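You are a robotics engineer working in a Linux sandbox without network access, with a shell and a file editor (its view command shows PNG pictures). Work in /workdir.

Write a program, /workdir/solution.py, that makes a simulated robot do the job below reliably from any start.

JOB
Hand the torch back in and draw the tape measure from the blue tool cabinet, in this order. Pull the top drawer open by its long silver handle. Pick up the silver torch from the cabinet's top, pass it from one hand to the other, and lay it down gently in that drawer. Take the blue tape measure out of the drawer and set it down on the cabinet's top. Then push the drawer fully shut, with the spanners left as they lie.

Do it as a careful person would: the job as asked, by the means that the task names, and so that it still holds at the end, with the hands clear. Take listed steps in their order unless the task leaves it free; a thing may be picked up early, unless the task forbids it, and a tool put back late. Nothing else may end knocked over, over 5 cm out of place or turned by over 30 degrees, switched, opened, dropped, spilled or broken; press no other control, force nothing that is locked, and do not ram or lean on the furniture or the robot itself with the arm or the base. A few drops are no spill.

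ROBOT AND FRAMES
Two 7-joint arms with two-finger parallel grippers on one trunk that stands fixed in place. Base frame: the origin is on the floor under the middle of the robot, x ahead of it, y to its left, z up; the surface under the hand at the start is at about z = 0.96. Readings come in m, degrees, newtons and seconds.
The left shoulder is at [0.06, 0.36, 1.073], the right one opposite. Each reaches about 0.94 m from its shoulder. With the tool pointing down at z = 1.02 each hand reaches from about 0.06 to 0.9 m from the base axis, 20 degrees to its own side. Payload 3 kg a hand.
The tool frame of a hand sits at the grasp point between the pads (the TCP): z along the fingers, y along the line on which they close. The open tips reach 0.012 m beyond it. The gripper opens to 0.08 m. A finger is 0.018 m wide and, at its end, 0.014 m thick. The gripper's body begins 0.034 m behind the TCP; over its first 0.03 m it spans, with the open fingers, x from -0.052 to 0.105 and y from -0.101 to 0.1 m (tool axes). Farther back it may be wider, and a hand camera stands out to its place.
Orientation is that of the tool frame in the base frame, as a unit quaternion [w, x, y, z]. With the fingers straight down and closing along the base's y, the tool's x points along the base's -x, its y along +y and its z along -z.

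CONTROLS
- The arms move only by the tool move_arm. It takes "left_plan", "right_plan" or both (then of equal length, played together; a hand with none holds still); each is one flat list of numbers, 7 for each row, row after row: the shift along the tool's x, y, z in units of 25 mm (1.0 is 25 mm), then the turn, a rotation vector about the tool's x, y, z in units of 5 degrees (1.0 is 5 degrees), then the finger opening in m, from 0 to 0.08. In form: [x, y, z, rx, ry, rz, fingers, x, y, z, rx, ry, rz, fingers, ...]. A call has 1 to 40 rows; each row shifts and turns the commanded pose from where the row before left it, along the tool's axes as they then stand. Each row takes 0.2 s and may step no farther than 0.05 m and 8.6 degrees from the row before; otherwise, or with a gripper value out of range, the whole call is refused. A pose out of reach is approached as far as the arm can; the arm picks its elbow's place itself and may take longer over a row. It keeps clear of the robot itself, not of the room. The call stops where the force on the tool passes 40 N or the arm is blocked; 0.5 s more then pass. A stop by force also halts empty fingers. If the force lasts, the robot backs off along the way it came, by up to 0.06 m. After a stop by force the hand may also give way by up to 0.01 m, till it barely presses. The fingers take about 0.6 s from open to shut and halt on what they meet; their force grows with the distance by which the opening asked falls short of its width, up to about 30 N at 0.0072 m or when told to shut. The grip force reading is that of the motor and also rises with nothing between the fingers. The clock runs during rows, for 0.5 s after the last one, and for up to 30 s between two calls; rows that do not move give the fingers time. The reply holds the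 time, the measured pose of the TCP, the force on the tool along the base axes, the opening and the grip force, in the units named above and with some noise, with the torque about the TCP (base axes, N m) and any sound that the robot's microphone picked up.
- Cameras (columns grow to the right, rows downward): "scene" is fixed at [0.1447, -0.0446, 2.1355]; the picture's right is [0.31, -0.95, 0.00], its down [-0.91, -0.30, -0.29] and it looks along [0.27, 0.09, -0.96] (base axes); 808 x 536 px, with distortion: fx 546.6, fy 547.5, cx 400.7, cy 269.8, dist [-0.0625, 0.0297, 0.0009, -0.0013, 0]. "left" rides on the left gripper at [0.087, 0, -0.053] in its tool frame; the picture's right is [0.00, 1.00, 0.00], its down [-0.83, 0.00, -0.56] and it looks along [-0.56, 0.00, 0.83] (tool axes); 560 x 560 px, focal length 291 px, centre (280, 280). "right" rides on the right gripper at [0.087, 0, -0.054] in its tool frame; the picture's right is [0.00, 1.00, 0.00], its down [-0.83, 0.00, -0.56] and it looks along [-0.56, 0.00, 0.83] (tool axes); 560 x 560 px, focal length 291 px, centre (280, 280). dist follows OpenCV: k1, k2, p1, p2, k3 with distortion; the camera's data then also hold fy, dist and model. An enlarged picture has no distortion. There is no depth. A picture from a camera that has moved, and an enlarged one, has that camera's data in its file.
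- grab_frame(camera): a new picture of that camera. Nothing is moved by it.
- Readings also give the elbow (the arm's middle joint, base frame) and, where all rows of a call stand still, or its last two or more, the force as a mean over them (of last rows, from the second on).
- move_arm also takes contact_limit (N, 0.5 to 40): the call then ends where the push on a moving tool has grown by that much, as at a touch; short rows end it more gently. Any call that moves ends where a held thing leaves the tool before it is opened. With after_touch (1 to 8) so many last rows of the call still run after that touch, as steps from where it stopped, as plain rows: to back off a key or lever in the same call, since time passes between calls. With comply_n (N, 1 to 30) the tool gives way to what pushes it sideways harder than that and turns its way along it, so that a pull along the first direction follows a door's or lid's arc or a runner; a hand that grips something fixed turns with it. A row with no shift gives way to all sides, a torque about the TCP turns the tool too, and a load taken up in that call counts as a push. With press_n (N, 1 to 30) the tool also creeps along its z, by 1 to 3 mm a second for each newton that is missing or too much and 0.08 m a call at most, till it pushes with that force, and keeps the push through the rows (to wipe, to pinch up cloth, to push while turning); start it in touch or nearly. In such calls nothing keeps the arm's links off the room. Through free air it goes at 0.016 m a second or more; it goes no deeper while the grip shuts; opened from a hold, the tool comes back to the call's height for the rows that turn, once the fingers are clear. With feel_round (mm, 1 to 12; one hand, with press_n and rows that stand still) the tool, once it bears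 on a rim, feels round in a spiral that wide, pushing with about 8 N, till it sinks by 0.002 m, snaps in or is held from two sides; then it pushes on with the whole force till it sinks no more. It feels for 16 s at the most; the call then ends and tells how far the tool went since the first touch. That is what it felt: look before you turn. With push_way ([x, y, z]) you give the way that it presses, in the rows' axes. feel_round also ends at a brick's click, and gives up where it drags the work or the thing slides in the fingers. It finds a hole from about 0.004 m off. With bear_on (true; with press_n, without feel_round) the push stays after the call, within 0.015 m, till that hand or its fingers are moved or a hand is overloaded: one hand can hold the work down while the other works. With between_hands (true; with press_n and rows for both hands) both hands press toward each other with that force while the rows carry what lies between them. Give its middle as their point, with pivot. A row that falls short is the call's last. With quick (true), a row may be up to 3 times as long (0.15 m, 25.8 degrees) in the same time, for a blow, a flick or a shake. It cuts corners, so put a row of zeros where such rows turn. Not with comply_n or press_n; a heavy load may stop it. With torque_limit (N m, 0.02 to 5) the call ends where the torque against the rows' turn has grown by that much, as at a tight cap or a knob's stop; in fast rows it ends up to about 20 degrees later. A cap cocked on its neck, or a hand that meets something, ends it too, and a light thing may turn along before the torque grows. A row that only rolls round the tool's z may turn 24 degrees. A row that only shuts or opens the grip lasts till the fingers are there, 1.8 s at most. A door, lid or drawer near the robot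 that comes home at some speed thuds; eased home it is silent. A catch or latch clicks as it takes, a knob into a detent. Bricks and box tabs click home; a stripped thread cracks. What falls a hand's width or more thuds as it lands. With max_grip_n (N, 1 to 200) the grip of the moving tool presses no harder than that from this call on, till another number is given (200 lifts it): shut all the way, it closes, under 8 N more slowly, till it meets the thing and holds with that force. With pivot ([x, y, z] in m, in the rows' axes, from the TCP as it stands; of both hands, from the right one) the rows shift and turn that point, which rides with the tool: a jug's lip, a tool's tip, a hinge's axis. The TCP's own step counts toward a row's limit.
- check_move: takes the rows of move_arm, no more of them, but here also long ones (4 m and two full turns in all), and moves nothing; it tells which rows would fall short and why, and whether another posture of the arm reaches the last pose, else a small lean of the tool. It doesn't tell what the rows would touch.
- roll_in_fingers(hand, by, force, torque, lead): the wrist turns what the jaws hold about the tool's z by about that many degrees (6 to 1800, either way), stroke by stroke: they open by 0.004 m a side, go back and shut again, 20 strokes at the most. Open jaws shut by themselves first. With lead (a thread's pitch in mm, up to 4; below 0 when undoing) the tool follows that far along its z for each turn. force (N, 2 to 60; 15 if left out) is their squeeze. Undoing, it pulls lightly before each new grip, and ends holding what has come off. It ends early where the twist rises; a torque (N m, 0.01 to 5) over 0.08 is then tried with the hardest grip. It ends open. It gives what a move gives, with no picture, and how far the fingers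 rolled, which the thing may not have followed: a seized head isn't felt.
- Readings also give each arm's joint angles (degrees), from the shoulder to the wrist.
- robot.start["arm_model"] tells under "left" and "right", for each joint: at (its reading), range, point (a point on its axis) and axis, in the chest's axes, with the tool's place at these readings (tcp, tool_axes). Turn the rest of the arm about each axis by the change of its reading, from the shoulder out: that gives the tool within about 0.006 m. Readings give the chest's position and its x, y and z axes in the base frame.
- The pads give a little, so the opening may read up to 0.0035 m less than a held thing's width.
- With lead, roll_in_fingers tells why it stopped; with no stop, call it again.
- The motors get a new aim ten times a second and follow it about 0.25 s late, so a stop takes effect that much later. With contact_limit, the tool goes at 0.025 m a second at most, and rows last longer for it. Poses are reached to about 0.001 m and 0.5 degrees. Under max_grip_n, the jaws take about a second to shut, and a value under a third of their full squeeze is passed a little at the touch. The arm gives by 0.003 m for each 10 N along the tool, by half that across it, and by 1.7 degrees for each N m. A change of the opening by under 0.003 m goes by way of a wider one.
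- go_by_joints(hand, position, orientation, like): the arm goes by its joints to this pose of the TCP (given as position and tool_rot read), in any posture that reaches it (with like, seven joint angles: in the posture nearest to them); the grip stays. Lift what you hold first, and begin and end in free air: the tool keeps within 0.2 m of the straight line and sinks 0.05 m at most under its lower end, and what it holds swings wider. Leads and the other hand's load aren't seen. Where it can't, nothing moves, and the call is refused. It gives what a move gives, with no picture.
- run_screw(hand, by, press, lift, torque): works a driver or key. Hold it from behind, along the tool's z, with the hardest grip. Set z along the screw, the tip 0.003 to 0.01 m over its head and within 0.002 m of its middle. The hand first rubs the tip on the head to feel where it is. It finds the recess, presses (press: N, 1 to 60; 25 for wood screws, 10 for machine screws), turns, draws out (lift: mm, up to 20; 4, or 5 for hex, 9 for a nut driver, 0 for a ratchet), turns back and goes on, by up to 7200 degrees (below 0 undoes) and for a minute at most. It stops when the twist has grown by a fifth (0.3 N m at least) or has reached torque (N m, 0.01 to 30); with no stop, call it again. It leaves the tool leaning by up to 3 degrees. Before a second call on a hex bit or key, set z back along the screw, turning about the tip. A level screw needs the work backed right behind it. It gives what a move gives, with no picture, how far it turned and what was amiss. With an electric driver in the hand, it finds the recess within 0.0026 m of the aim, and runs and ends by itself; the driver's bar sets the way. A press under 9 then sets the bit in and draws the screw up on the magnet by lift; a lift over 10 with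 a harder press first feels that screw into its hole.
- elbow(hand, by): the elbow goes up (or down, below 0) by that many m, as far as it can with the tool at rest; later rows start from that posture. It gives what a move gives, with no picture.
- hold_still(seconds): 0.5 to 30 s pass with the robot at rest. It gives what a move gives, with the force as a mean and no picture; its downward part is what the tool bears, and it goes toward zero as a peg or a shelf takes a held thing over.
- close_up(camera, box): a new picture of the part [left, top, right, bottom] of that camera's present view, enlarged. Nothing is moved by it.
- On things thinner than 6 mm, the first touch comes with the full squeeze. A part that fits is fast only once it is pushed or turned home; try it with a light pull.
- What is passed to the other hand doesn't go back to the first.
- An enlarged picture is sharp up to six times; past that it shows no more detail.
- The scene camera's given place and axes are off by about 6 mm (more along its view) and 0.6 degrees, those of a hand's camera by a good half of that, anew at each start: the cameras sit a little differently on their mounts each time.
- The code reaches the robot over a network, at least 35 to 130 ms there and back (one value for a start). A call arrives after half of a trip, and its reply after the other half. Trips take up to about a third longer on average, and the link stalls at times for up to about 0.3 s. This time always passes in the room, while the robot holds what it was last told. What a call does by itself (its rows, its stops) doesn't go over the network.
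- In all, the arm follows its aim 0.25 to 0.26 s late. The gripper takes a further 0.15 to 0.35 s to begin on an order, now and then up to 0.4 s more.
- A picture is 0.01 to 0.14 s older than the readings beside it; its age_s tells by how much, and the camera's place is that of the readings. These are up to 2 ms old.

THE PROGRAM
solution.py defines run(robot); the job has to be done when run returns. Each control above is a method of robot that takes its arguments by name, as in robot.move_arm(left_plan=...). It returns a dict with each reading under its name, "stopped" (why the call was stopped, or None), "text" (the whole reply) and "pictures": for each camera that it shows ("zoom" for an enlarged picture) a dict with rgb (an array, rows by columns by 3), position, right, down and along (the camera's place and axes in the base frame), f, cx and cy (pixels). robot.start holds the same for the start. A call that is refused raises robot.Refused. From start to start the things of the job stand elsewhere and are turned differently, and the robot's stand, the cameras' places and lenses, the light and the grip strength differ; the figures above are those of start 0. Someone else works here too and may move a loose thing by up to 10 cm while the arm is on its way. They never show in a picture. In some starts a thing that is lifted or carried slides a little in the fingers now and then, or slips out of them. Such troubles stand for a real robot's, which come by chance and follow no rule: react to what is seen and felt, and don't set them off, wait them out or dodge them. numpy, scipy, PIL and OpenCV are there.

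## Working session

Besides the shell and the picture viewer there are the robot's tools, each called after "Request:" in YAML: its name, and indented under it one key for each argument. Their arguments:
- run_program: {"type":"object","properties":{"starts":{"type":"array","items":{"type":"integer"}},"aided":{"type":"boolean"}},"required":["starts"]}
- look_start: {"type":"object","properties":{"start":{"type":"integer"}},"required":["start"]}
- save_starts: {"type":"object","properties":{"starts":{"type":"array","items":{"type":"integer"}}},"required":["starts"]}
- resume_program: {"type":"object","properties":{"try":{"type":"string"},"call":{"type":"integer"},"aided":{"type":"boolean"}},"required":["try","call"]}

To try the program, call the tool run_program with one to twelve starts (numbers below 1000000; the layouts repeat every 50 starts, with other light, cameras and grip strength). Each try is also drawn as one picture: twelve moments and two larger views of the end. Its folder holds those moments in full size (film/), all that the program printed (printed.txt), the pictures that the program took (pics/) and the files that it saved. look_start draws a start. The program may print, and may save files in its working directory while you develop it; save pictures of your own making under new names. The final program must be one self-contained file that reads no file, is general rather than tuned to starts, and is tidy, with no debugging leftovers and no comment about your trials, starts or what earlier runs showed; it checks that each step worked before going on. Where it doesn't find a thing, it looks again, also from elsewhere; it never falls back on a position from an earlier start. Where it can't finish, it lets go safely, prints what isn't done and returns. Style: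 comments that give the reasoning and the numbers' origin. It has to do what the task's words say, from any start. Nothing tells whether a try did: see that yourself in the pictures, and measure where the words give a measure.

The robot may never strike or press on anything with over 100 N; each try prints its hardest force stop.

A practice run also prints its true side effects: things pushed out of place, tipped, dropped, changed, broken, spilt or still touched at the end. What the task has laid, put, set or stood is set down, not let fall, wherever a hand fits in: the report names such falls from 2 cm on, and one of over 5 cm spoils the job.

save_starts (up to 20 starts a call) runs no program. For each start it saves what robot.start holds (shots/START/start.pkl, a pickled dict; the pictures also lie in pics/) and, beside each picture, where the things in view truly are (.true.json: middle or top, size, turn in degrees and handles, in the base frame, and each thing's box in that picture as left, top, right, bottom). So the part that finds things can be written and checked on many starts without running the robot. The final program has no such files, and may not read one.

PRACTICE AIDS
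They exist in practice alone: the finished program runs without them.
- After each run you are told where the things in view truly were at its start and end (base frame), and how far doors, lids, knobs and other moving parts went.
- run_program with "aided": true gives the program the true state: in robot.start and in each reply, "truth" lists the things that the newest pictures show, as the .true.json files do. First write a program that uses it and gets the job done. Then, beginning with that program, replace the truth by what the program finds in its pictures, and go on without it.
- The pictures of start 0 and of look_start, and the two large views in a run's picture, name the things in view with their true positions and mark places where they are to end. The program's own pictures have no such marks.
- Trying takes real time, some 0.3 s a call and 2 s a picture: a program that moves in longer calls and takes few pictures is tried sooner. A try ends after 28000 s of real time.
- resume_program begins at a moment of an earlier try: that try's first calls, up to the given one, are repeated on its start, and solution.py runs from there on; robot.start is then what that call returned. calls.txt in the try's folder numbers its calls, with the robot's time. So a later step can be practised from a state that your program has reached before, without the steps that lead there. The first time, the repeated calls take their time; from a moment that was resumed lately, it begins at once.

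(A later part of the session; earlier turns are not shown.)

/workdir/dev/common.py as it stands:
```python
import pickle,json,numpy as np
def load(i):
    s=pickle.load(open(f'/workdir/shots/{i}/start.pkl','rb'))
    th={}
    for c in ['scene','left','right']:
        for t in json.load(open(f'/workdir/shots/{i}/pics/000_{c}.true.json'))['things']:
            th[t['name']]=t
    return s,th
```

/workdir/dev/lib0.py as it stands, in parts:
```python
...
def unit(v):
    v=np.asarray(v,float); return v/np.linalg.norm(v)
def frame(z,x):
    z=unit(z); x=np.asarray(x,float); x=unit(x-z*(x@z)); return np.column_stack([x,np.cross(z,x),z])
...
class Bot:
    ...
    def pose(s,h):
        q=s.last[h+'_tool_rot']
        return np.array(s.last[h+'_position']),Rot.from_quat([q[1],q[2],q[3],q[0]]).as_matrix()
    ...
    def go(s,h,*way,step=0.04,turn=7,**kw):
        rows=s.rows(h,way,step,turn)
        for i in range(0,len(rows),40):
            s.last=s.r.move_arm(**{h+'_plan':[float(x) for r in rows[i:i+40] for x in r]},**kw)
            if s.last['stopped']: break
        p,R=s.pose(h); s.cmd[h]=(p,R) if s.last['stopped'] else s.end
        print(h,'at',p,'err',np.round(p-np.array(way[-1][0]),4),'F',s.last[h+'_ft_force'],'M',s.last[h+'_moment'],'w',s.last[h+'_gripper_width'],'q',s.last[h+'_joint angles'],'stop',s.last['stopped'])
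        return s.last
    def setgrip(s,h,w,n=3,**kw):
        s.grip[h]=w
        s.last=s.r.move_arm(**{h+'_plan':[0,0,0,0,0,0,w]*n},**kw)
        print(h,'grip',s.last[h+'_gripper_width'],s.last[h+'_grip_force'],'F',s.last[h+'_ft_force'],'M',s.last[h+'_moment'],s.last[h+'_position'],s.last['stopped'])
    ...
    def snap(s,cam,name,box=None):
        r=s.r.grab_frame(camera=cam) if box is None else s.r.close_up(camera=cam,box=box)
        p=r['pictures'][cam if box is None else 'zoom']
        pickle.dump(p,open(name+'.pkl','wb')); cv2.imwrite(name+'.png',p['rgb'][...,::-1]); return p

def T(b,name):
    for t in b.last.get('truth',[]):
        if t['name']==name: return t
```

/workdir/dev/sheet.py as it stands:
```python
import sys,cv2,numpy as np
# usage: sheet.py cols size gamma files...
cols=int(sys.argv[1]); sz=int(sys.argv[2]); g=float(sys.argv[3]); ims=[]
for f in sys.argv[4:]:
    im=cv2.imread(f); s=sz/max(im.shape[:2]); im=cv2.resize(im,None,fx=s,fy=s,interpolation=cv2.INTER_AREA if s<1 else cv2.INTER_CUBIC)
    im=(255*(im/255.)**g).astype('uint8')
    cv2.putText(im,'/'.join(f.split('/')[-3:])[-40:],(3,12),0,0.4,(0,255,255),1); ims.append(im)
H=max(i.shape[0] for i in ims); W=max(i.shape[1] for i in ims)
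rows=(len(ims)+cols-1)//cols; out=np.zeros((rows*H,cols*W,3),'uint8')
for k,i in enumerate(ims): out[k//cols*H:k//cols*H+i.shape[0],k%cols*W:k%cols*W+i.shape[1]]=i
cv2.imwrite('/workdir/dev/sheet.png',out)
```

Request:
run_program:
  starts: [1,6,14,19]
  aided: true

```text
start 1: the program ran to its end; ended at 24 s after 7 calls; force stops 0; side effects: none; picture: runs/007_start1/film.png
truly, at the start (base frame, m): top tool cabinet drawer middle [0.671, 0.01, 0.872], slid to 0.0 (shut 0.0, open 0.375); torch middle [0.663, 0.101, 0.982], turned -20.0 degrees; tool cabinet top top [0.77, 0.01, 0.96], turned -90.0 degrees; oil can middle [0.67, -0.24, 1.053], turned -80.0 degrees; measuring jug middle [0.9, -0.23, 1.032], turned -60.0 degrees
truly, at the end (base frame, m): top tool cabinet drawer middle [0.309, 0.01, 0.872], slid to 0.3622 (shut 0.0, open 0.375); torch middle [0.663, 0.101, 0.982], turned -20.0 degrees; top tool cabinet drawer inside top [0.399, 0.01, 0.852], turned -90.0 degrees; tape measure middle [0.377, -0.258, 0.886], turned -29.0 degrees; tool cabinet top top [0.77, 0.01, 0.96], turned -90.0 degrees; spanner middle [0.407, 0.01, 0.856], turned 0.0 degrees; spanner middle [0.396, 0.177, 0.856], turned -3.0 degrees; spanner middle [0.399, -0.157, 0.856], turned 0.0 degrees
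truly, parts that move: top tool cabinet drawer slides from 0 (shut) to 375 (open) mm: 0 at the start, 0 to 362.2 on the way, 362.2 at the end; second tool cabinet drawer slides from 0 (shut) to 375 (open) mm: 0 at the start, 0 to 0 on the way, 0 at the end; third tool cabinet drawer slides from 0 (shut) to 375 (open) mm: 0 at the start, 0 to 0 on the way, 0 at the end; fourth tool cabinet drawer slides from 0 (shut) to 375 (open) mm: 0 at the start, 0 to 0 on the way, 0 at the end
0.3622 None

start 6: the program ran to its end; ended at 24 s after 7 calls; force stops 0; side effects: none; picture: runs/007_start6/film.png
truly, at the start (base frame, m): top tool cabinet drawer middle [0.771, -0.04, 0.872], slid to 0.0 (shut 0.0, open 0.375); torch middle [0.824, 0.18, 0.982], turned -143.0 degrees; tool cabinet top top [0.87, -0.04, 0.96], turned -90.0 degrees; oil can middle [0.722, -0.23, 1.053], turned -80.0 degrees
truly, at the end (base frame, m): top tool cabinet drawer middle [0.409, -0.04, 0.872], slid to 0.3622 (shut 0.0, open 0.375); torch middle [0.824, 0.18, 0.982], turned -143.0 degrees; top tool cabinet drawer inside top [0.499, -0.04, 0.852], turned -90.0 degrees; tape measure middle [0.658, -0.097, 0.886], turned -12.0 degrees; tool cabinet top top [0.87, -0.04, 0.96], turned -90.0 degrees; spanner middle [0.507, -0.04, 0.856], turned 0.0 degrees; spanner middle [0.496, 0.127, 0.856], turned -3.0 degrees; spanner middle [0.499, -0.207, 0.856], turned 0.0 degrees; oil can middle [0.722, -0.23, 1.053], turned -80.0 degrees
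truly, parts that move: top tool cabinet drawer slides from 0 (shut) to 375 (open) mm: 0 at the start, 0 to 362.2 on the way, 362.2 at the end; second tool cabinet drawer slides from 0 (shut) to 375 (open) mm: 0 at the start, 0 to 0 on the way, 0 at the end; third tool cabinet drawer slides from 0 (shut) to 375 (open) mm: 0 at the start, 0 to 0 on the way, 0 at the end; fourth tool cabinet drawer slides from 0 (shut) to 375 (open) mm: 0 at the start, 0 to 0 on the way, 0 at the end
0.3622 None

start 14: the program ran to its end; ended at 21 s after 7 calls; force stops 0; side effects: none; picture: runs/007_start14/film.png
truly, at the start (base frame, m): top tool cabinet drawer middle [0.521, 0.11, 0.872], slid to 0.0 (shut 0.0, open 0.375); torch middle [0.489, 0.325, 0.982], turned 100.0 degrees; tool cabinet top top [0.62, 0.11, 0.96], turned -90.0 degrees; oil can middle [0.52, -0.038, 1.053], turned -80.0 degrees; measuring jug middle [0.75, -0.13, 1.032], turned -60.0 degrees
truly, at the end (base frame, m): top tool cabinet drawer middle [0.315, 0.11, 0.872], slid to 0.2063 (shut 0.0, open 0.375); torch middle [0.489, 0.325, 0.982], turned 100.0 degrees; top tool cabinet drawer inside top [0.405, 0.11, 0.852], turned -90.0 degrees; tool cabinet top top [0.62, 0.11, 0.96], turned -90.0 degrees; spanner middle [0.413, 0.11, 0.856], turned 0.0 degrees; spanner middle [0.402, 0.277, 0.856], turned -3.0 degrees; spanner middle [0.405, -0.057, 0.856], turned 0.0 degrees; oil can middle [0.52, -0.038, 1.053], turned -80.0 degrees
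truly, parts that move: top tool cabinet drawer slides from 0 (shut) to 375 (open) mm: 0 at the start, 0 to 206.3 on the way, 206.3 at the end
0.2063 None

start 19: the program ran to its end; ended at 23 s after 7 calls; force stops 0; side effects: none; picture: runs/007_start19/film.png
truly, at the start (base frame, m): top tool cabinet drawer middle [0.721, 0.11, 0.872], slid to 0.0 (shut 0.0, open 0.375); torch middle [0.889, 0.233, 0.982], turned -164.0 degrees; tool cabinet top top [0.82, 0.11, 0.96], turned -90.0 degrees; oil can middle [0.769, -0.08, 1.053], turned -80.0 degrees
truly, at the end (base frame, m): top tool cabinet drawer middle [0.36, 0.11, 0.872], slid to 0.3616 (shut 0.0, open 0.375); torch middle [0.889, 0.233, 0.982], turned -164.0 degrees; top tool cabinet drawer inside top [0.449, 0.11, 0.852], turned -90.0 degrees; tape measure middle [0.605, 0.016, 0.886], turned -93.0 degrees; tool cabinet top top [0.82, 0.11, 0.96], turned -90.0 degrees; spanner middle [0.457, 0.11, 0.856], turned 0.0 degrees; spanner middle [0.447, 0.277, 0.856], turned -3.0 degrees; spanner middle [0.45, -0.057, 0.856], turned 0.0 degrees; second tool cabinet drawer middle [0.721, 0.11, 0.779], slid to 0.0 (shut 0.0, open 0.375)
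truly, parts that move: top tool cabinet drawer slides from 0 (shut) to 375 (open) mm: 0 at the start, 0 to 361.6 on the way, 361.6 at the end; second tool cabinet drawer slides from 0 (shut) to 375 (open) mm: 0 at the start, 0 to 0 on the way, 0 at the end; third tool cabinet drawer slides from 0 (shut) to 375 (open) mm: 0 at the start, 0 to 0 on the way, 0 at the end; fourth tool cabinet drawer slides from 0 (shut) to 375 (open) mm: 0 at the start, 0 to 0 on the way, 0 at the end
0.3616 None
```

```bash
cd /workdir/runs; cat 007_start14/log.txt | cut -c1-220; python3 ../dev/sheet.py 4 420 0.7 007_start{1,6,14,19}/d1.png 007_start{1,6,14,19}/film/11*
```

```text
right at [ 3.180e-01 -2.000e-04  9.175e-01] err [ 0.     -0.0002  0.0015] F [0.0, 0.0, 0.0] M [-0.01, 0.03, 0.02] w 0.06 q [31.8, 23.7, 48.2, 150.3, -106.5, 103.4, 72.8] stop None
right at [ 3.625e-01 -1.000e-04  9.162e-01] err [ 0.0005 -0.0001  0.0002] F [0.4, 0.5, 0.0] M [-0.01, -0.02, 0.01] w 0.06 q [28.9, 23.4, 44.0, 148.8, -112.9, 99.8, 71.3] stop None
right grip 0.0239 31.8 F [-0.7, -0.8, -0.4] M [0.0, -0.02, 0.02] [0.3623, -0.0001, 0.9157] None
right at [1.563e-01 3.000e-04 9.159e-01] err [ 0.0063  0.0003 -0.0001] F [2.4, 2.2, 0.2] M [-0.25, 0.27, -0.16] w 0.0239 q [49.7, 33.2, 57.2, 145.8, -84.1, 119.5, 79.8] stop None
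right grip 0.06 0.1 F [-0.4, 0.4, 0.7] M [-0.01, -0.02, 0.0] [0.1561, 0.0003, 0.9159] None
left at [0.3215 0.1399 1.0214] err [ 0.0015 -0.0001  0.0014] F [0.4, 1.2, -0.4] M [-0.03, -0.02, 0.0] w 0.0802 q [11.6, -41.6, 31.2, 161.0, 20.8, 53.6, 25.0] stop None
```

View /workdir/dev/sheet.png

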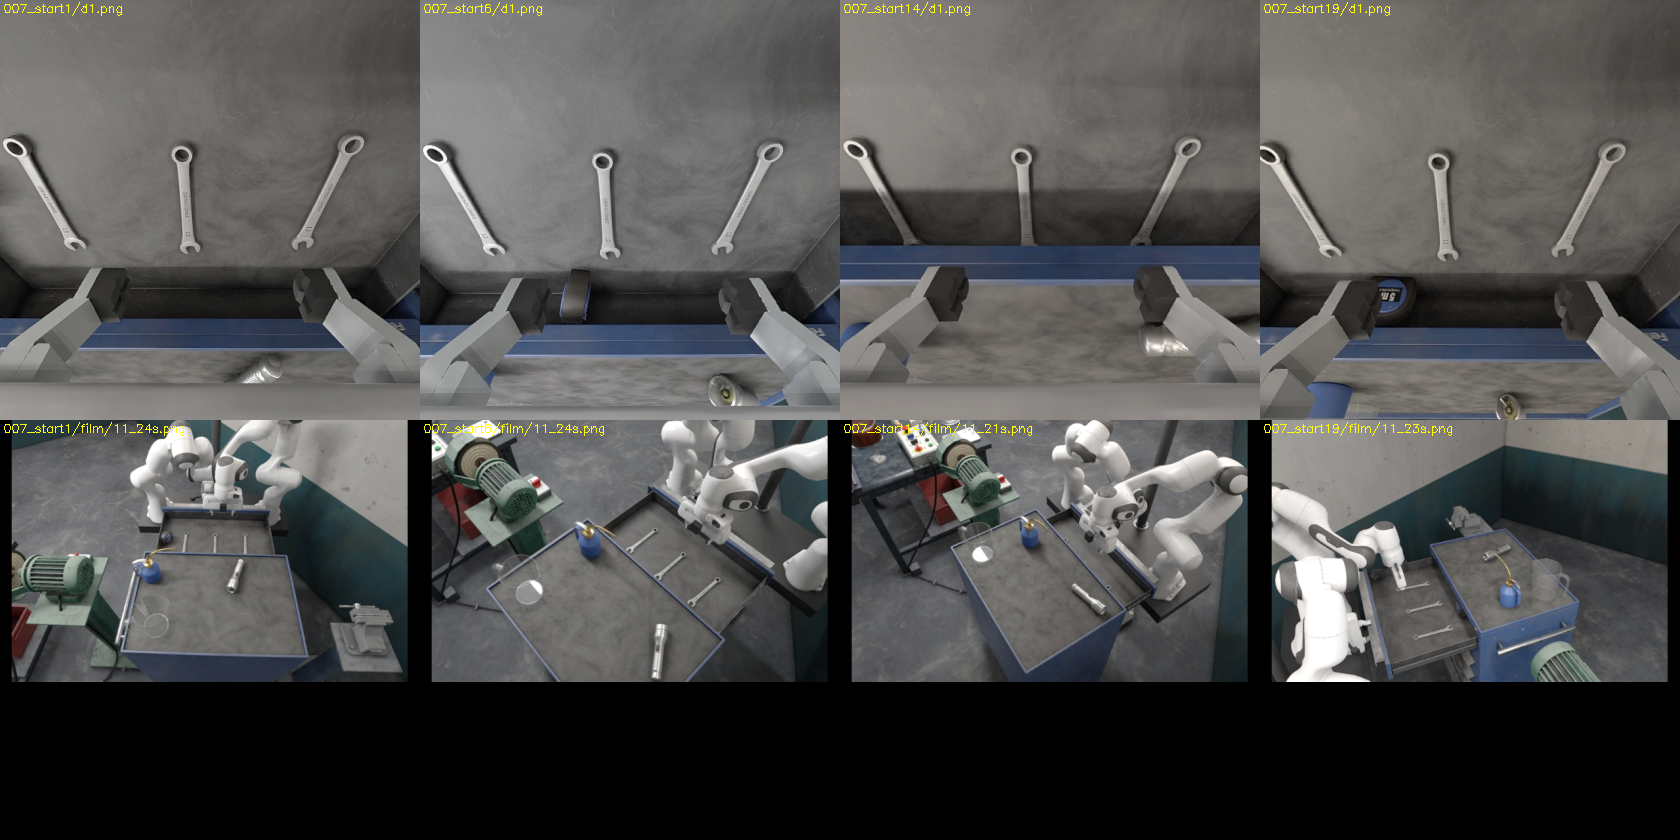

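```bash
cd /workdir; cat dev/lib0.py > solution.py; cat >> solution.py <<'E'
import io,contextlib
def run(robot):
  out=[]
  with contextlib.redirect_stdout(io.StringIO()) as log:
    b=Bot(robot)
    top=np.array(T(b,'tool cabinet top')['top'])
    h=np.array([top[0]-0.262,top[1],0.916])
    Rh=frame([1,0,0],[0,-1,0])
    y=h[1]-0.2
    b.grip['right']=0.06
    b.go('right',([h[0]-0.08,y,1.22],None),([h[0]-0.08,y,1.1],frame([1,0,-1],[0,-1,0])),([h[0]-0.04,y,0.916],Rh))
    b.go('right',([h[0]+0.004,y,0.916],Rh),contact_limit=8)
    b.setgrip('right',0.0,4)
    b.go('left',([h[0]-0.05,h[1]+0.1,1.25],None),([h[0]-0.02,h[1]+0.02,1.08],frame([0.1,0,-1],[-1,0,0])))
    for k,d in enumerate([0.05,0.1,0.15,0.2,0.25,0.3,0.35]):
        b.go('right',([h[0]-d,y,0.916],Rh),step=0.01)
        b.last=robot.grab_frame(camera='left'); cv2.imwrite(f'd{k}.png',b.last['pictures']['left']['rgb'][...,::-1])
        out.append((d,T(b,'tape measure')))
  open('log.txt','w').write(log.getvalue())
  for o in out: print(o)
E
```

```text
(no output)
```

Request:
run_program:
  starts: [19]
  aided: true

```text
start 19: the program ran to its end; ended at 26 s after 18 calls; force stops 0; side effects: cabinet drawer6 is still touched; picture: runs/008_start19/film.png
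truly, at the start (base frame, m): top tool cabinet drawer middle [0.721, 0.11, 0.872], slid to 0.0 (shut 0.0, open 0.375); torch middle [0.889, 0.233, 0.982], turned -164.0 degrees; tool cabinet top top [0.82, 0.11, 0.96], turned -90.0 degrees; oil can middle [0.769, -0.08, 1.053], turned -80.0 degrees
truly, at the end (base frame, m): top tool cabinet drawer middle [0.369, 0.11, 0.872], slid to 0.352 (shut 0.0, open 0.375); torch middle [0.889, 0.233, 0.982], turned -164.0 degrees; top tool cabinet drawer inside top [0.459, 0.11, 0.852], turned -90.0 degrees; tape measure middle [0.614, 0.016, 0.886], turned -93.0 degrees; tool cabinet top top [0.82, 0.11, 0.96], turned -90.0 degrees; spanner middle [0.467, 0.11, 0.856], turned 0.0 degrees; spanner middle [0.459, -0.057, 0.856], turned 0.0 degrees; spanner middle [0.457, 0.277, 0.856], turned -3.0 degrees; oil can middle [0.769, -0.08, 1.053], turned -80.0 degrees; second tool cabinet drawer middle [0.721, 0.11, 0.779], slid to 0.0 (shut 0.0, open 0.375); third tool cabinet drawer middle [0.721, 0.11, 0.685], slid to 0.0 (shut 0.0, open 0.375)
truly, parts that move: top tool cabinet drawer slides from 0 (shut) to 375 (open) mm: 0 at the start, 0 to 352 on the way, 352 at the end; second tool cabinet drawer slides from 0 (shut) to 375 (open) mm: 0 at the start, 0 to 0 on the way, 0 at the end; third tool cabinet drawer slides from 0 (shut) to 375 (open) mm: 0 at the start, 0 to 0 on the way, 0 at the end; fourth tool cabinet drawer slides from 0 (shut) to 375 (open) mm: 0 at the start, 0 to 0 on the way, 0 at the end
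(0.05, None)
(0.1, None)
(0.15, None)
(0.2, None)
(0.25, None)
(0.3, {'name': 'tape measure', 'centre': [0.664, 0.016, 0.886], 'size': [0.072, 0.032, 0.067], 'yaw': -93.0, 'tilt': 1, 'foot_top_z': [0.852, 0.919]})
(0.35, {'name': 'tape measure', 'centre': [0.614, 0.016, 0.886], 'size': [0.072, 0.032, 0.067], 'yaw': -93.0, 'tilt': 1, 'foot_top_z': [0.852, 0.919]})
```

```bash
cd /workdir/runs; d=$(ls -d *_start19 | tail -1); python3 ../dev/sheet.py 4 400 0.6 $d/d?.png
```

```text
(no output)
```

View /workdir/dev/sheet.png

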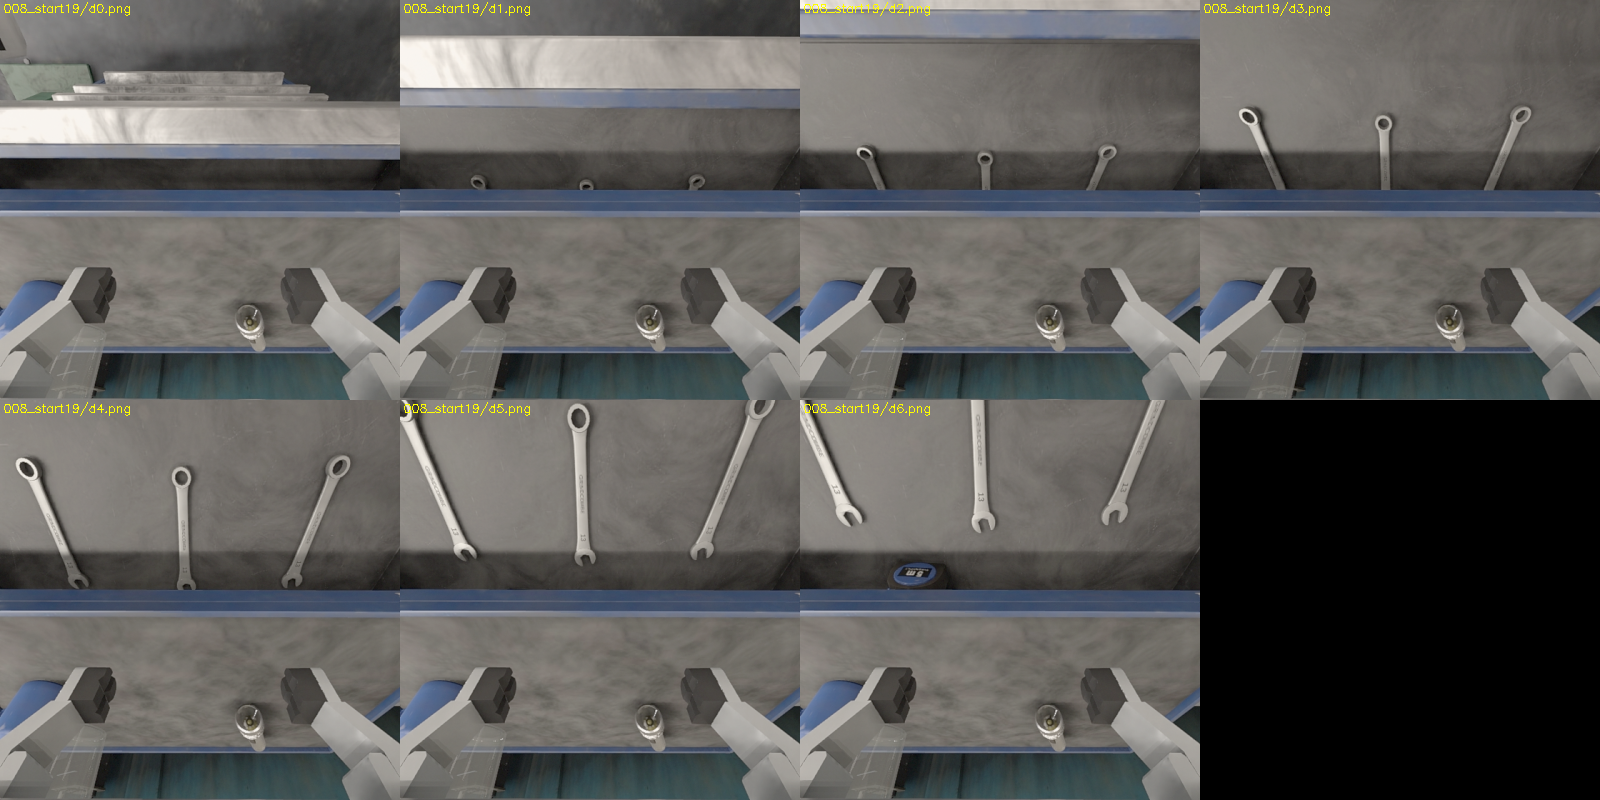

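```bash
cd /workdir; cat dev/lib0.py > solution.py; cat >> solution.py <<'E'
def cam_pose(c,look,down):
    # tool pose that puts the hand camera at c, looking along look
    look=unit(look); down=unit(np.array(down)-look*(look@np.array(down)))
    x=-0.561*look-0.828*down; z=0.828*look-0.561*down
    R=frame(z,x); return np.array(c)-R@np.array([0.087,0,-0.053]),R
def run(robot):
    b=Bot(robot)
    b.go('right',([0.45,-0.12,1.2],None))
    b.go('left',cam_pose([0.45,0.30,1.30],[0,-1,0],[0,0,1]))
    def shot(n):
        for k,box in enumerate([[140,120,420,400]]):
            p=b.snap('left',n,box); p['pose']=b.pose('right'); p['q']=b.last['right_joint angles']; pickle.dump(p,open(n+'.pkl','wb'))
    shot('g0')
    b.go('right',([0.45,-0.12,1.2],frame([0,0,-1],[0,-1,0])))
    shot('g1')
    b.go('right',([0.45,-0.12,1.2],frame([0,0,-1],[-1,0,0])),([0.45,-0.12,1.2],frame([0,0,-1],[0,1,0])))
    shot('g2')
E
```

```text
(no output)
```

Request:
run_program:
  starts: [6]

```text
start 6: the program ran to its end; ended at 14 s after 7 calls; force stops 0; side effects: none; picture: runs/009_start6/film.png
truly, at the start (base frame, m): top tool cabinet drawer middle [0.771, -0.04, 0.872], slid to 0.0 (shut 0.0, open 0.375); torch middle [0.824, 0.18, 0.982], turned -143.0 degrees; tool cabinet top top [0.87, -0.04, 0.96], turned -90.0 degrees; oil can middle [0.722, -0.23, 1.053], turned -80.0 degrees
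truly, at the end (base frame, m): top tool cabinet drawer middle [0.771, -0.04, 0.872], slid to 0.0 (shut 0.0, open 0.375); torch middle [0.824, 0.18, 0.982], turned -143.0 degrees; tool cabinet top top [0.87, -0.04, 0.96], turned -90.0 degrees; oil can middle [0.722, -0.23, 1.053], turned -80.0 degrees
truly, parts that move: top tool cabinet drawer slides from 0 (shut) to 375 (open) mm: 0 at the start, 0 to 0 on the way, 0 at the end
right at [ 0.45   -0.1205  1.1984] err [ 0.     -0.0005 -0.0016] F [0.4, -0.2, 1.2] M [0.02, 0.04, 0.03] w 0.0799 q [14.4, -19.4, 14.7, 119.7, 4.8, 79.1, 27.5] stop None
left at [0.4495 0.2075 1.3424] err [-0.0005  0.0002  0.0001] F [-1.0, -0.5, -0.1] M [0.02, 0.01, -0.03] w 0.0802 q [33.9, -34.3, -24.8, 122.8, 41.6, 78.6, -83.4] stop None
right at [ 0.4502 -0.1194  1.2002] err [0.0002 0.0006 0.0002] F [-0.6, -0.5, 0.4] M [-0.03, 0.0, -0.04] w 0.0799 q [26.2, -18.5, 4.7, 119.3, 1.5, 79.2, -59.8] stop None
right at [ 0.4499 -0.1199  1.1999] err [-0.0001  0.0001 -0.0001] F [-0.5, -0.4, 0.1] M [-0.02, 0.0, 0.07] w 0.0799 q [1.0, -21.2, 25.8, 119.6, 9.2, 79.6, 113.7] stop None
```

```bash
cd /workdir/runs/009_start6; cat > ../../dev/grid.py <<'E'
import pickle,cv2,numpy as np
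def proj(c,P):
    d=np.asarray(P)-c['position']; z=d@c['along']
    return np.array([c['cx']+c['f']*(d@c['right'])/z,c['cy']+c['f']*(d@c['down'])/z]).T
out=[]
for n,ax in (('g0',0),('g1',1),('g2',1)):
    c=pickle.load(open(n+'.pkl','rb')); p,R=c['pose']; im=cv2.resize(c['rgb'][...,::-1],None,fx=1.5,fy=1.5,interpolation=cv2.INTER_CUBIC)
    o=im.copy()
    for a in np.arange(-0.14,0.141,0.02):
        A=np.zeros((2,3));A[:,ax]=a;A[:,2]=[0.02,-0.28]; u=(proj(c,p+A@R.T)*1.5).astype(int); cv2.line(o,tuple(u[0]),tuple(u[1]),(0,255,0) if abs(a)>1e-6 else (0,0,255),1)
        cv2.putText(im,'%d'%round(a*100),tuple(u[0]+[-8,-5]),0,0.45,(0,255,255),1)
    for z in np.arange(0.02,-0.281,-0.02):
        A=np.zeros((2,3));A[:,ax]=[-0.14,0.14];A[:,2]=z; u=(proj(c,p+A@R.T)*1.5).astype(int); cv2.line(o,tuple(u[0]),tuple(u[1]),(0,255,0) if abs(z)>1e-6 else (0,0,255),1)
        cv2.putText(im,'%d'%round(z*100),tuple(u[0]),0,0.45,(0,255,255),1)
    out.append(cv2.addWeighted(im,0.7,o,0.3,0)[60:840,130:710])
cv2.imwrite('/workdir/dev/sheet.png',np.hstack(out))
E
python3 ../../dev/grid.py
```

```text
(no output)
```

View /workdir/dev/sheet.png

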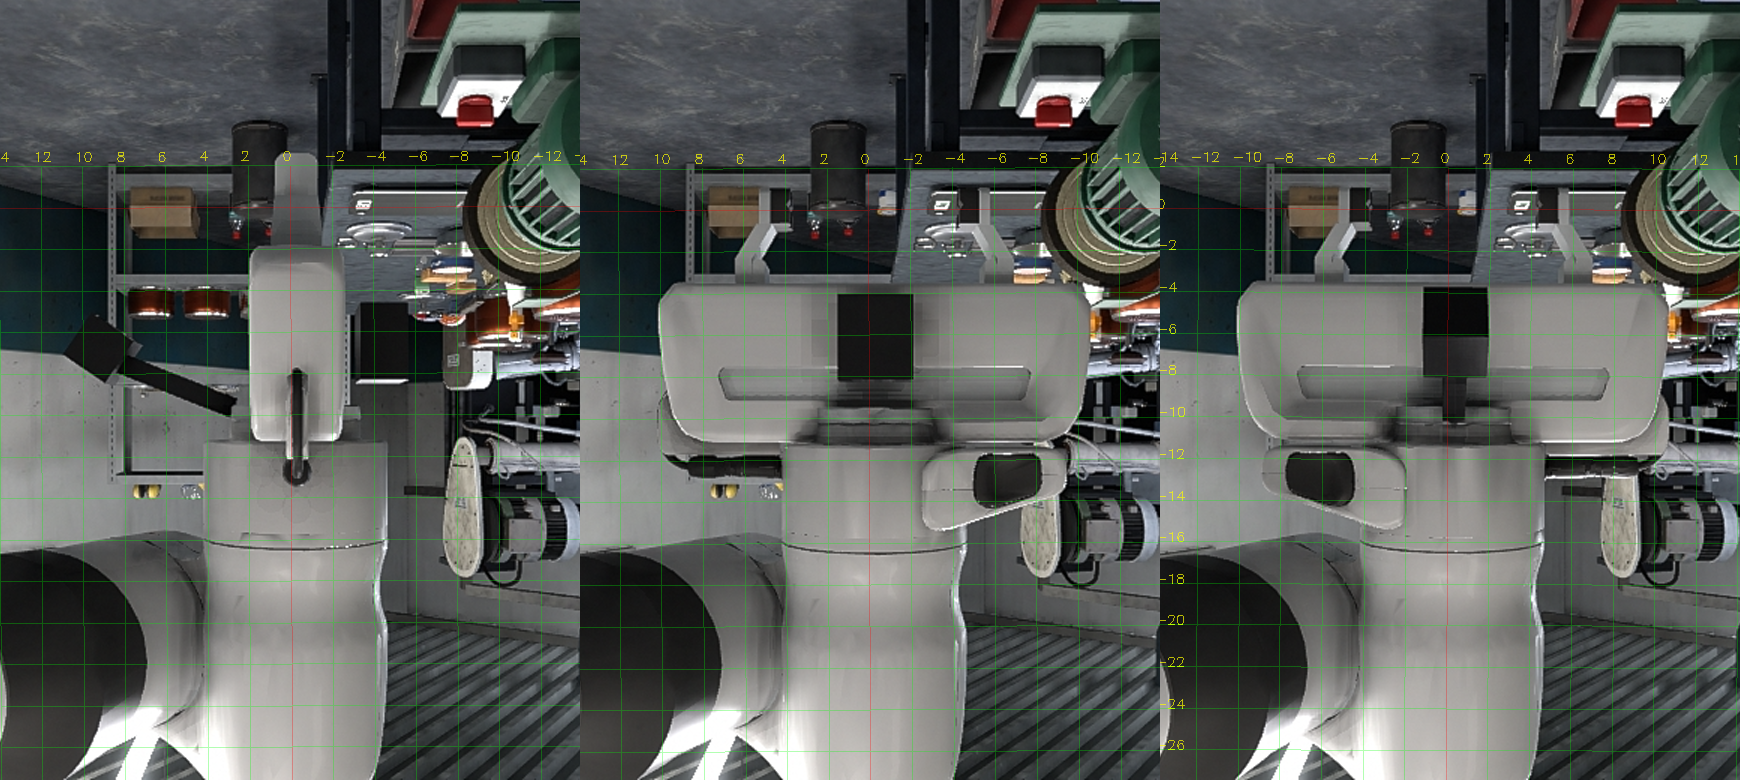

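```bash
cd /workdir/dev; cat >> common.py <<'E'
import cv2
def proj(c,P):
    d=np.asarray(P,float)-c['position']; z=d@c['along']; x=(d@c['right'])/z; y=(d@c['down'])/z
    if 'dist' in c:
        k1,k2,p1,p2,k3=c['dist']; r=x*x+y*y; g=1+k1*r+k2*r*r+k3*r**3
        x,y=x*g+2*p1*x*y+p2*(r+2*x*x),y*g+p1*(r+2*y*y)+2*p2*x*y
    return np.stack([c['cx']+c['f']*x,c['cy']+c.get('fy',c['f'])*y],-1)
def ortho(c,o,ex,ey,nx,ny,s):
    X,Y=np.meshgrid(np.arange(nx)*s,np.arange(ny)*s)
    P=np.array(o)+X[...,None]*np.array(ex)+Y[...,None]*np.array(ey)
    u=proj(c,P).astype('float32')-0.5
    return cv2.remap(c['rgb'],u[...,0],u[...,1],cv2.INTER_CUBIC)
def gridon(im,o0,o1,d0,d1,s,step=0.05):
    im=np.ascontiguousarray(im); o=im.copy()
    for v in np.arange(-1,2,step):
        i=int(round((v-o0)/d0/s)); j=int(round((v-o1)/d1/s))
        if 0<=i<im.shape[1]: cv2.line(o,(i,0),(i,im.shape[0]),(0,255,0),1); cv2.putText(im,'%d'%round(v*100),(i,10),0,0.35,(255,255,0),1)
        if 0<=j<im.shape[0]: cv2.line(o,(0,j),(im.shape[1],j),(0,255,0),1); cv2.putText(im,'%d'%round(v*100),(0,j),0,0.35,(255,255,0),1)
    return cv2.addWeighted(im,0.8,o,0.2,0)
E
python3 -c "
from common import *
g=lambda x:(255*(x/255.)**0.55).astype('uint8')
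a=gridon(g(ortho(load(1)[0]['pictures']['scene'],[-0.3,-0.55,0.74],[0,1,0],[1,0,0],733,400,0.0015)),-0.55,-0.3,1,1,0.0015)
b=gridon(g(ortho(load(2)[0]['pictures']['scene'],[0.06,-0.55,1.25],[0,1,0],[0,0,-1],733,400,0.0015)),-0.55,1.25,1,-1,0.0015)
c=gridon(g(ortho(load(33)[0]['pictures']['scene'],[-0.4,0.36,1.25],[1,0,0],[0,0,-1],733,400,0.0015)),-0.4,1.25,1,-1,0.0015)
p=pickle.load(open('../runs/004_start0/side1.pkl','rb'))
d=gridon(g(ortho(p,[0.36,0.296,0.99],[1,0,0],[0,0,-1],733,400,0.0004)),0.36,0.99,1,-1,0.0004,0.01)
cv2.imwrite('sheet.png',np.vstack([np.hstack([a,b]),np.hstack([c,d])])[...,::-1])
"
```

```text
(no output)
```

View /workdir/dev/sheet.png

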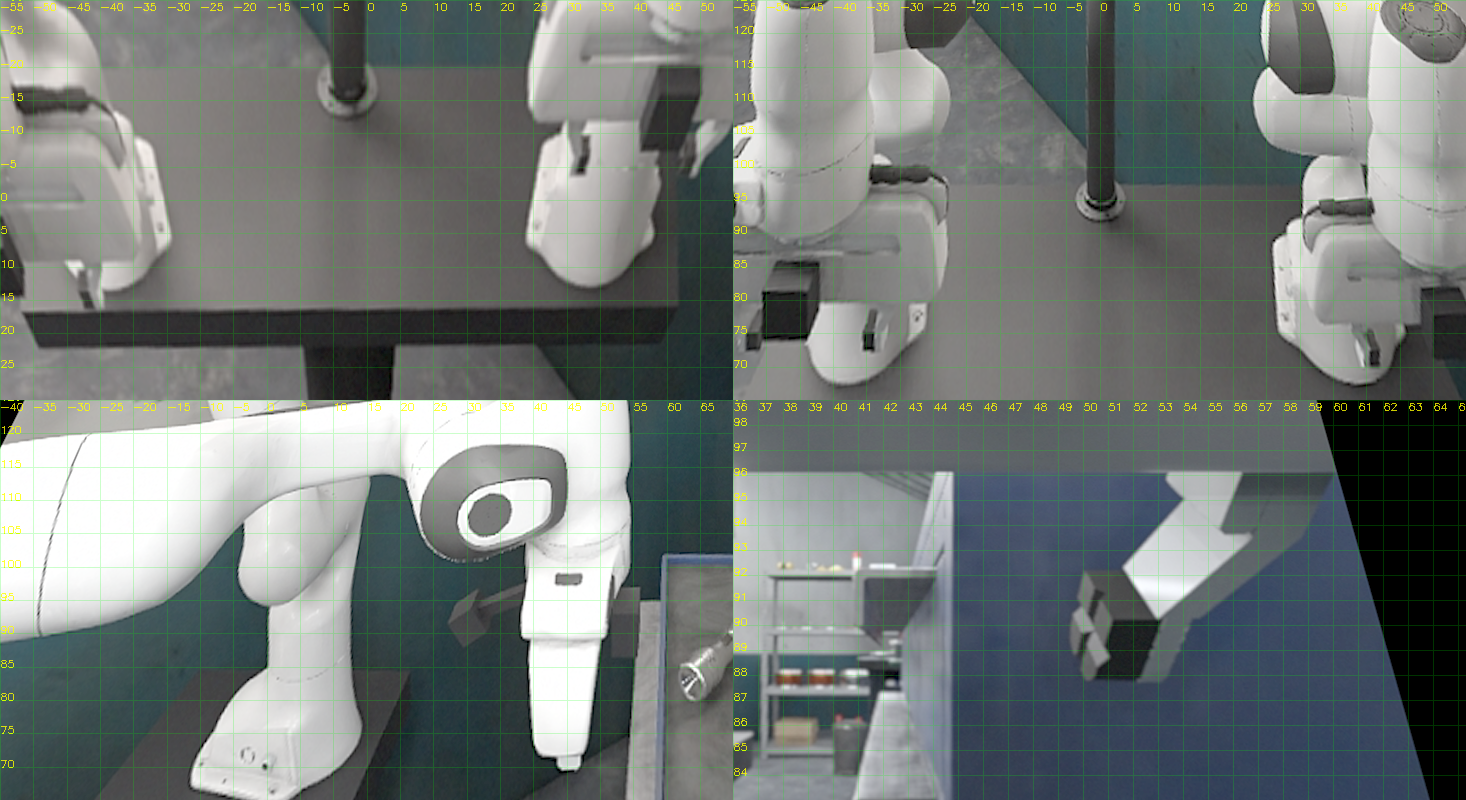

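```bash
cd /workdir; cat dev/lib0.py > solution.py; cat >> solution.py <<'E'
import re
def run(robot):
    b=Bot(robot)
    t=T(b,'tool cabinet top'); top=np.array(t['top']); a=np.radians(t['yaw']+90)
    U=np.array([np.cos(a),np.sin(a),0]); V=np.array([-np.sin(a),np.cos(a),0]); Z=np.array([0,0,1.])
    h0=top-0.258*U; h0[2]=0.916
    for hand,sg in (('right',-1),('left',1)):
      for roll in (1,-1):
        for yaw in (-25,0,25):
            line=''
            for lat in (-0.24,-0.18,-0.12,-0.06,0,0.06,0.12,0.18,0.24):
                z=U*np.cos(np.radians(yaw))+V*np.sin(np.radians(yaw))
                g=h0+lat*V; R=frame(z,roll*sg*V)
                way=[(g-0.06*U+0.3*Z,frame(-Z,roll*sg*V)),(g-0.08*U+0.15*Z,frame(z-Z,roll*sg*V)),(g-0.04*U,R)]
                n0=len(b.rows(hand,way,0.3,60))
                way+=[(g-d*U,R) for d in (0,0.1,0.2,0.25,0.28,0.31,0.34,0.36,0.375)]
                rows=b.rows(hand,way,0.3,60)
                tx=robot.check_move(**{hand+'_plan':[float(x) for r in rows for x in r]})['text']
                m=re.search(r'rows? (\d+)',tx)
                open('log.txt','a').write(f'{hand} {roll} {yaw} {lat} {tx}\n')
                line+=' ok' if 'every row' in tx else '%3d'%([-1,0,10,20,25,28,31,34,36][max(0,int(m.group(1))-n0-1)])
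            print(hand[0],'%2d %3d'%(roll,yaw),line)
E
```

```text
(no output)
```

Request:
run_program:
  starts: [0,30,48]
  aided: true

```text
start 0: the program ran to its end; ended at 5 s after 108 calls; force stops 0; side effects: none; picture: runs/010_start0/film.png
truly, at the start (base frame, m): top tool cabinet drawer middle [0.571, 0.01, 0.872], slid to 0.0 (shut 0.0, open 0.375); torch middle [0.739, 0.178, 0.982], turned -106.0 degrees; tool cabinet top top [0.67, 0.01, 0.96], turned -90.0 degrees; oil can middle [0.57, -0.23, 1.053], turned -80.0 degrees; measuring jug middle [0.8, -0.23, 1.032], turned -60.0 degrees
truly, at the end (base frame, m): top tool cabinet drawer middle [0.571, 0.01, 0.872], slid to 0.0 (shut 0.0, open 0.375); torch middle [0.739, 0.178, 0.982], turned -106.0 degrees; tool cabinet top top [0.67, 0.01, 0.96], turned -90.0 degrees; oil can middle [0.57, -0.23, 1.053], turned -80.0 degrees; measuring jug middle [0.8, -0.23, 1.032], turned -60.0 degrees
truly, parts that move: top tool cabinet drawer slides from 0 (shut) to 375 (open) mm: 0 at the start, 0 to 0 on the way, 0 at the end
r  1 -25  -1 31 28 28 25 31 -1 -1 -1
r  1   0  -1 -1 ok 25 25 28 -1 -1 -1
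r  1  25  -1 -1  0 ok ok 28 -1 -1 -1
r -1 -25  -1 -1 -1 -1 -1 -1 -1 -1 -1
r -1   0  -1 -1 -1 -1 -1 -1 -1 -1 -1
r -1  25  -1 -1 -1 -1 -1 -1 -1 -1 -1
l  1 -25  -1 -1 -1 31 ok 10 -1 -1 -1
l  1   0  -1 -1 -1 25 25 31 ok -1 -1
l  1  25  -1 -1 -1 20 25 28 28 ok -1
l -1 -25  -1 -1 -1 -1 -1 -1 -1 -1 -1
l -1   0  -1 -1 -1 -1 -1 -1 -1 -1 -1
l -1  25  -1 -1 -1 -1 -1 -1 -1 -1 -1

start 30: the program ran to its end; ended at 9 s after 108 calls; force stops 0; side effects: none; picture: runs/010_start30/film.png
truly, at the start (base frame, m): top tool cabinet drawer middle [0.517, -0.22, 0.872], slid to 0.0 (shut 0.0, open 0.375); torch middle [0.824, -0.123, 0.982], turned -23.0 degrees; tool cabinet top top [0.587, -0.29, 0.96], turned -135.0 degrees; oil can middle [0.429, -0.401, 1.053], turned -125.0 degrees; measuring jug middle [0.509, -0.552, 1.032], turned -105.0 degrees
truly, at the end (base frame, m): top tool cabinet drawer middle [0.517, -0.22, 0.872], slid to 0.0 (shut 0.0, open 0.375); torch middle [0.824, -0.123, 0.982], turned -23.0 degrees; tool cabinet top top [0.587, -0.29, 0.96], turned -135.0 degrees; oil can middle [0.429, -0.401, 1.053], turned -125.0 degrees; measuring jug middle [0.509, -0.552, 1.032], turned -105.0 degrees
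truly, parts that move: top tool cabinet drawer slides from 0 (shut) to 375 (open) mm: 0 at the start, 0 to 0 on the way, 0 at the end
r  1 -25  34 ok 28 20 20 20 -1 -1 -1
r  1   0  10 ok ok ok 20 20 -1 -1 -1
r  1  25  -1 -1 25 ok ok 36 -1 -1 -1
r -1 -25  -1 -1 -1 -1 -1 -1 -1 -1 -1
r -1   0  -1 -1 -1 -1 -1 -1 -1 -1 -1
r -1  25  -1 -1 -1 -1 -1 -1 -1 -1 -1
l  1 -25  -1 -1 -1 -1 -1 -1 -1 20 28
l  1   0  -1 ok ok 20 10 -1 -1 -1 -1
l  1  25  -1 10 ok ok 25 20 10 10 -1
l -1 -25  -1 -1 -1 -1 20 25 20 28 ok
l -1   0  -1 -1 -1 -1 -1 -1 -1 25 28
l -1  25  -1 -1 -1 -1 -1 -1 -1 -1 -1

start 48: the program ran to its end; ended at 8 s after 108 calls; force stops 0; side effects: none; picture: runs/010_start48/film.png
truly, at the start (base frame, m): top tool cabinet drawer middle [0.503, 0.447, 0.872], slid to 0.0 (shut 0.0, open 0.375); torch middle [0.525, 0.728, 0.982], turned -103.0 degrees; tool cabinet top top [0.573, 0.516, 0.96], turned -45.0 degrees; oil can middle [0.614, 0.333, 1.053], turned -35.0 degrees
truly, at the end (base frame, m): top tool cabinet drawer middle [0.503, 0.447, 0.872], slid to 0.0 (shut 0.0, open 0.375); torch middle [0.525, 0.728, 0.982], turned -103.0 degrees; tool cabinet top top [0.573, 0.516, 0.96], turned -45.0 degrees; oil can middle [0.614, 0.333, 1.053], turned -35.0 degrees
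truly, parts that move: top tool cabinet drawer slides from 0 (shut) to 375 (open) mm: 0 at the start, 0 to 0 on the way, 0 at the end
r  1 -25  36 ok ok ok -1 -1 -1 -1 -1
r  1   0  -1 -1 36 ok ok -1 -1 -1 -1
r  1  25  -1 -1 -1 -1 -1 -1 -1 -1 -1
r -1 -25  -1  0 10 -1 -1 -1 -1 -1 -1
r -1   0  -1 -1 -1 -1 -1 -1 -1 -1 -1
r -1  25  ok 31 34 -1 -1 -1 -1 -1 -1
l  1 -25  -1 -1 ok -1 -1 -1 -1 -1 -1
l  1   0  -1 -1 ok ok -1 -1 -1 -1 -1
l  1  25  -1 -1 ok ok ok ok -1 -1 -1
l -1 -25  -1 -1 -1 -1 -1 -1 -1 -1 -1
l -1   0  -1 -1 -1 -1 -1 -1 -1 -1 -1
l -1  25  -1 -1 -1 -1 -1 -1 -1 -1 -1
```

```bash
cd /workdir; cat >> dev/lib0.py <<'E'
import io,contextlib,re
Z=np.array([0,0,1.])
def cab(b):
    t=T(b,'tool cabinet top'); top=np.array(t['top']); a=np.radians(t['yaw']+90)
    U=np.array([np.cos(a),np.sin(a),0]); V=np.array([-np.sin(a),np.cos(a),0]); O=top-0.23*U; O[2]=0
    return O,U,V
def max_open(O,U,V,r=0.07):
    for d in np.arange(0.1,0.372,0.002):
        for base in ([0.06,0.36,0],[0.06,-0.36,0]):
            q=np.array(base)-O; u=q@U+d; v=abs(q@V)
            for u0,hw in ((-0.034,0.287),(0,0.312)):
                if np.hypot(max(0,u0-u),max(0,v-hw))<r: return d-0.002
    return 0.372
def open_drawer(b,O,U,V,d):
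    robot=b.r
    lat0=(np.array([0.1,-0.11,0])-O)@V
    b.grip['right']=0.06
    for dl in (0,0.02,-0.02,0.04,-0.04,0.07,-0.07,0.1,-0.1):
        lat=np.clip(lat0+dl,-0.26,0.26); g=O-0.028*U+lat*V+0.916*Z; R=frame(U,-V)
        way=[(g-0.08*U+0.3*Z,frame(-Z,-V)),(g-0.08*U+0.15*Z,frame(U-Z,-V)),(g-0.04*U,R)]
        rows=b.rows('right',way+[(g-k*d*U,R) for k in np.linspace(0,1,8)],0.3,60)
        if 'every row' in robot.check_move(right_plan=[float(x) for r in rows for x in r])['text']: break
    print('lat',lat,dl)
    b.go('right',*way)
    b.go('right',(g,R),contact_limit=8)
    b.setgrip('right',0.0,4)
    b.go('right',(g-0.02*U,R),step=0.005)
    b.go('right',(g-d*U,R),step=0.012)
    return g,R
def shot(b,cam,name,box=None):
    r=b.r.grab_frame(camera=cam) if box is None else b.r.close_up(camera=cam,box=box)
    p=r['pictures'][cam if box is None else 'zoom']; p['truth']=r.get('truth'); p['pose']=b.pose(cam) if cam!='scene' else None
    pickle.dump(p,open(name+'.pkl','wb')); cv2.imwrite(name+'.png',p['rgb'][...,::-1]); return p
E
cat dev/lib0.py > solution.py; cat >> solution.py <<'E'
def run(robot):
  with contextlib.redirect_stdout(io.StringIO()) as log:
    b=Bot(robot); O,U,V=cab(b); d=max_open(O,U,V)
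    b.go('left',(b.pose('left')[0]*[1,1,0]+1.28*Z,None))
    open_drawer(b,O,U,V,d)
    b.go('left',(O-0.08*U+0.05*V+1.25*Z,frame(-Z-0.15*U,-U)))
    p=shot(b,'left','top')
    b.go('left',(O-0.08*U+0.0*V+0.99*Z,frame(-Z+0.7*U,-U)))
    q=shot(b,'left','low')
    tp=[t for t in p['truth']+q['truth'] if t['name']=='tape measure']
    if tp:
        c=np.array(tp[0]['centre'])-O
        res='open %.3f depth %.3f rel %.3f lat %.3f yaw %d'%(d,c@U,c@U+d-0.221,c@V,(tp[0]['yaw']-np.degrees(np.arctan2(U[1],U[0]))+90)%180-90)
    else: res='open %.3f none'%d
  open('log.txt','w').write(log.getvalue()); open('res.txt','w').write(res+'\n')
E
```

```text
(no output)
```

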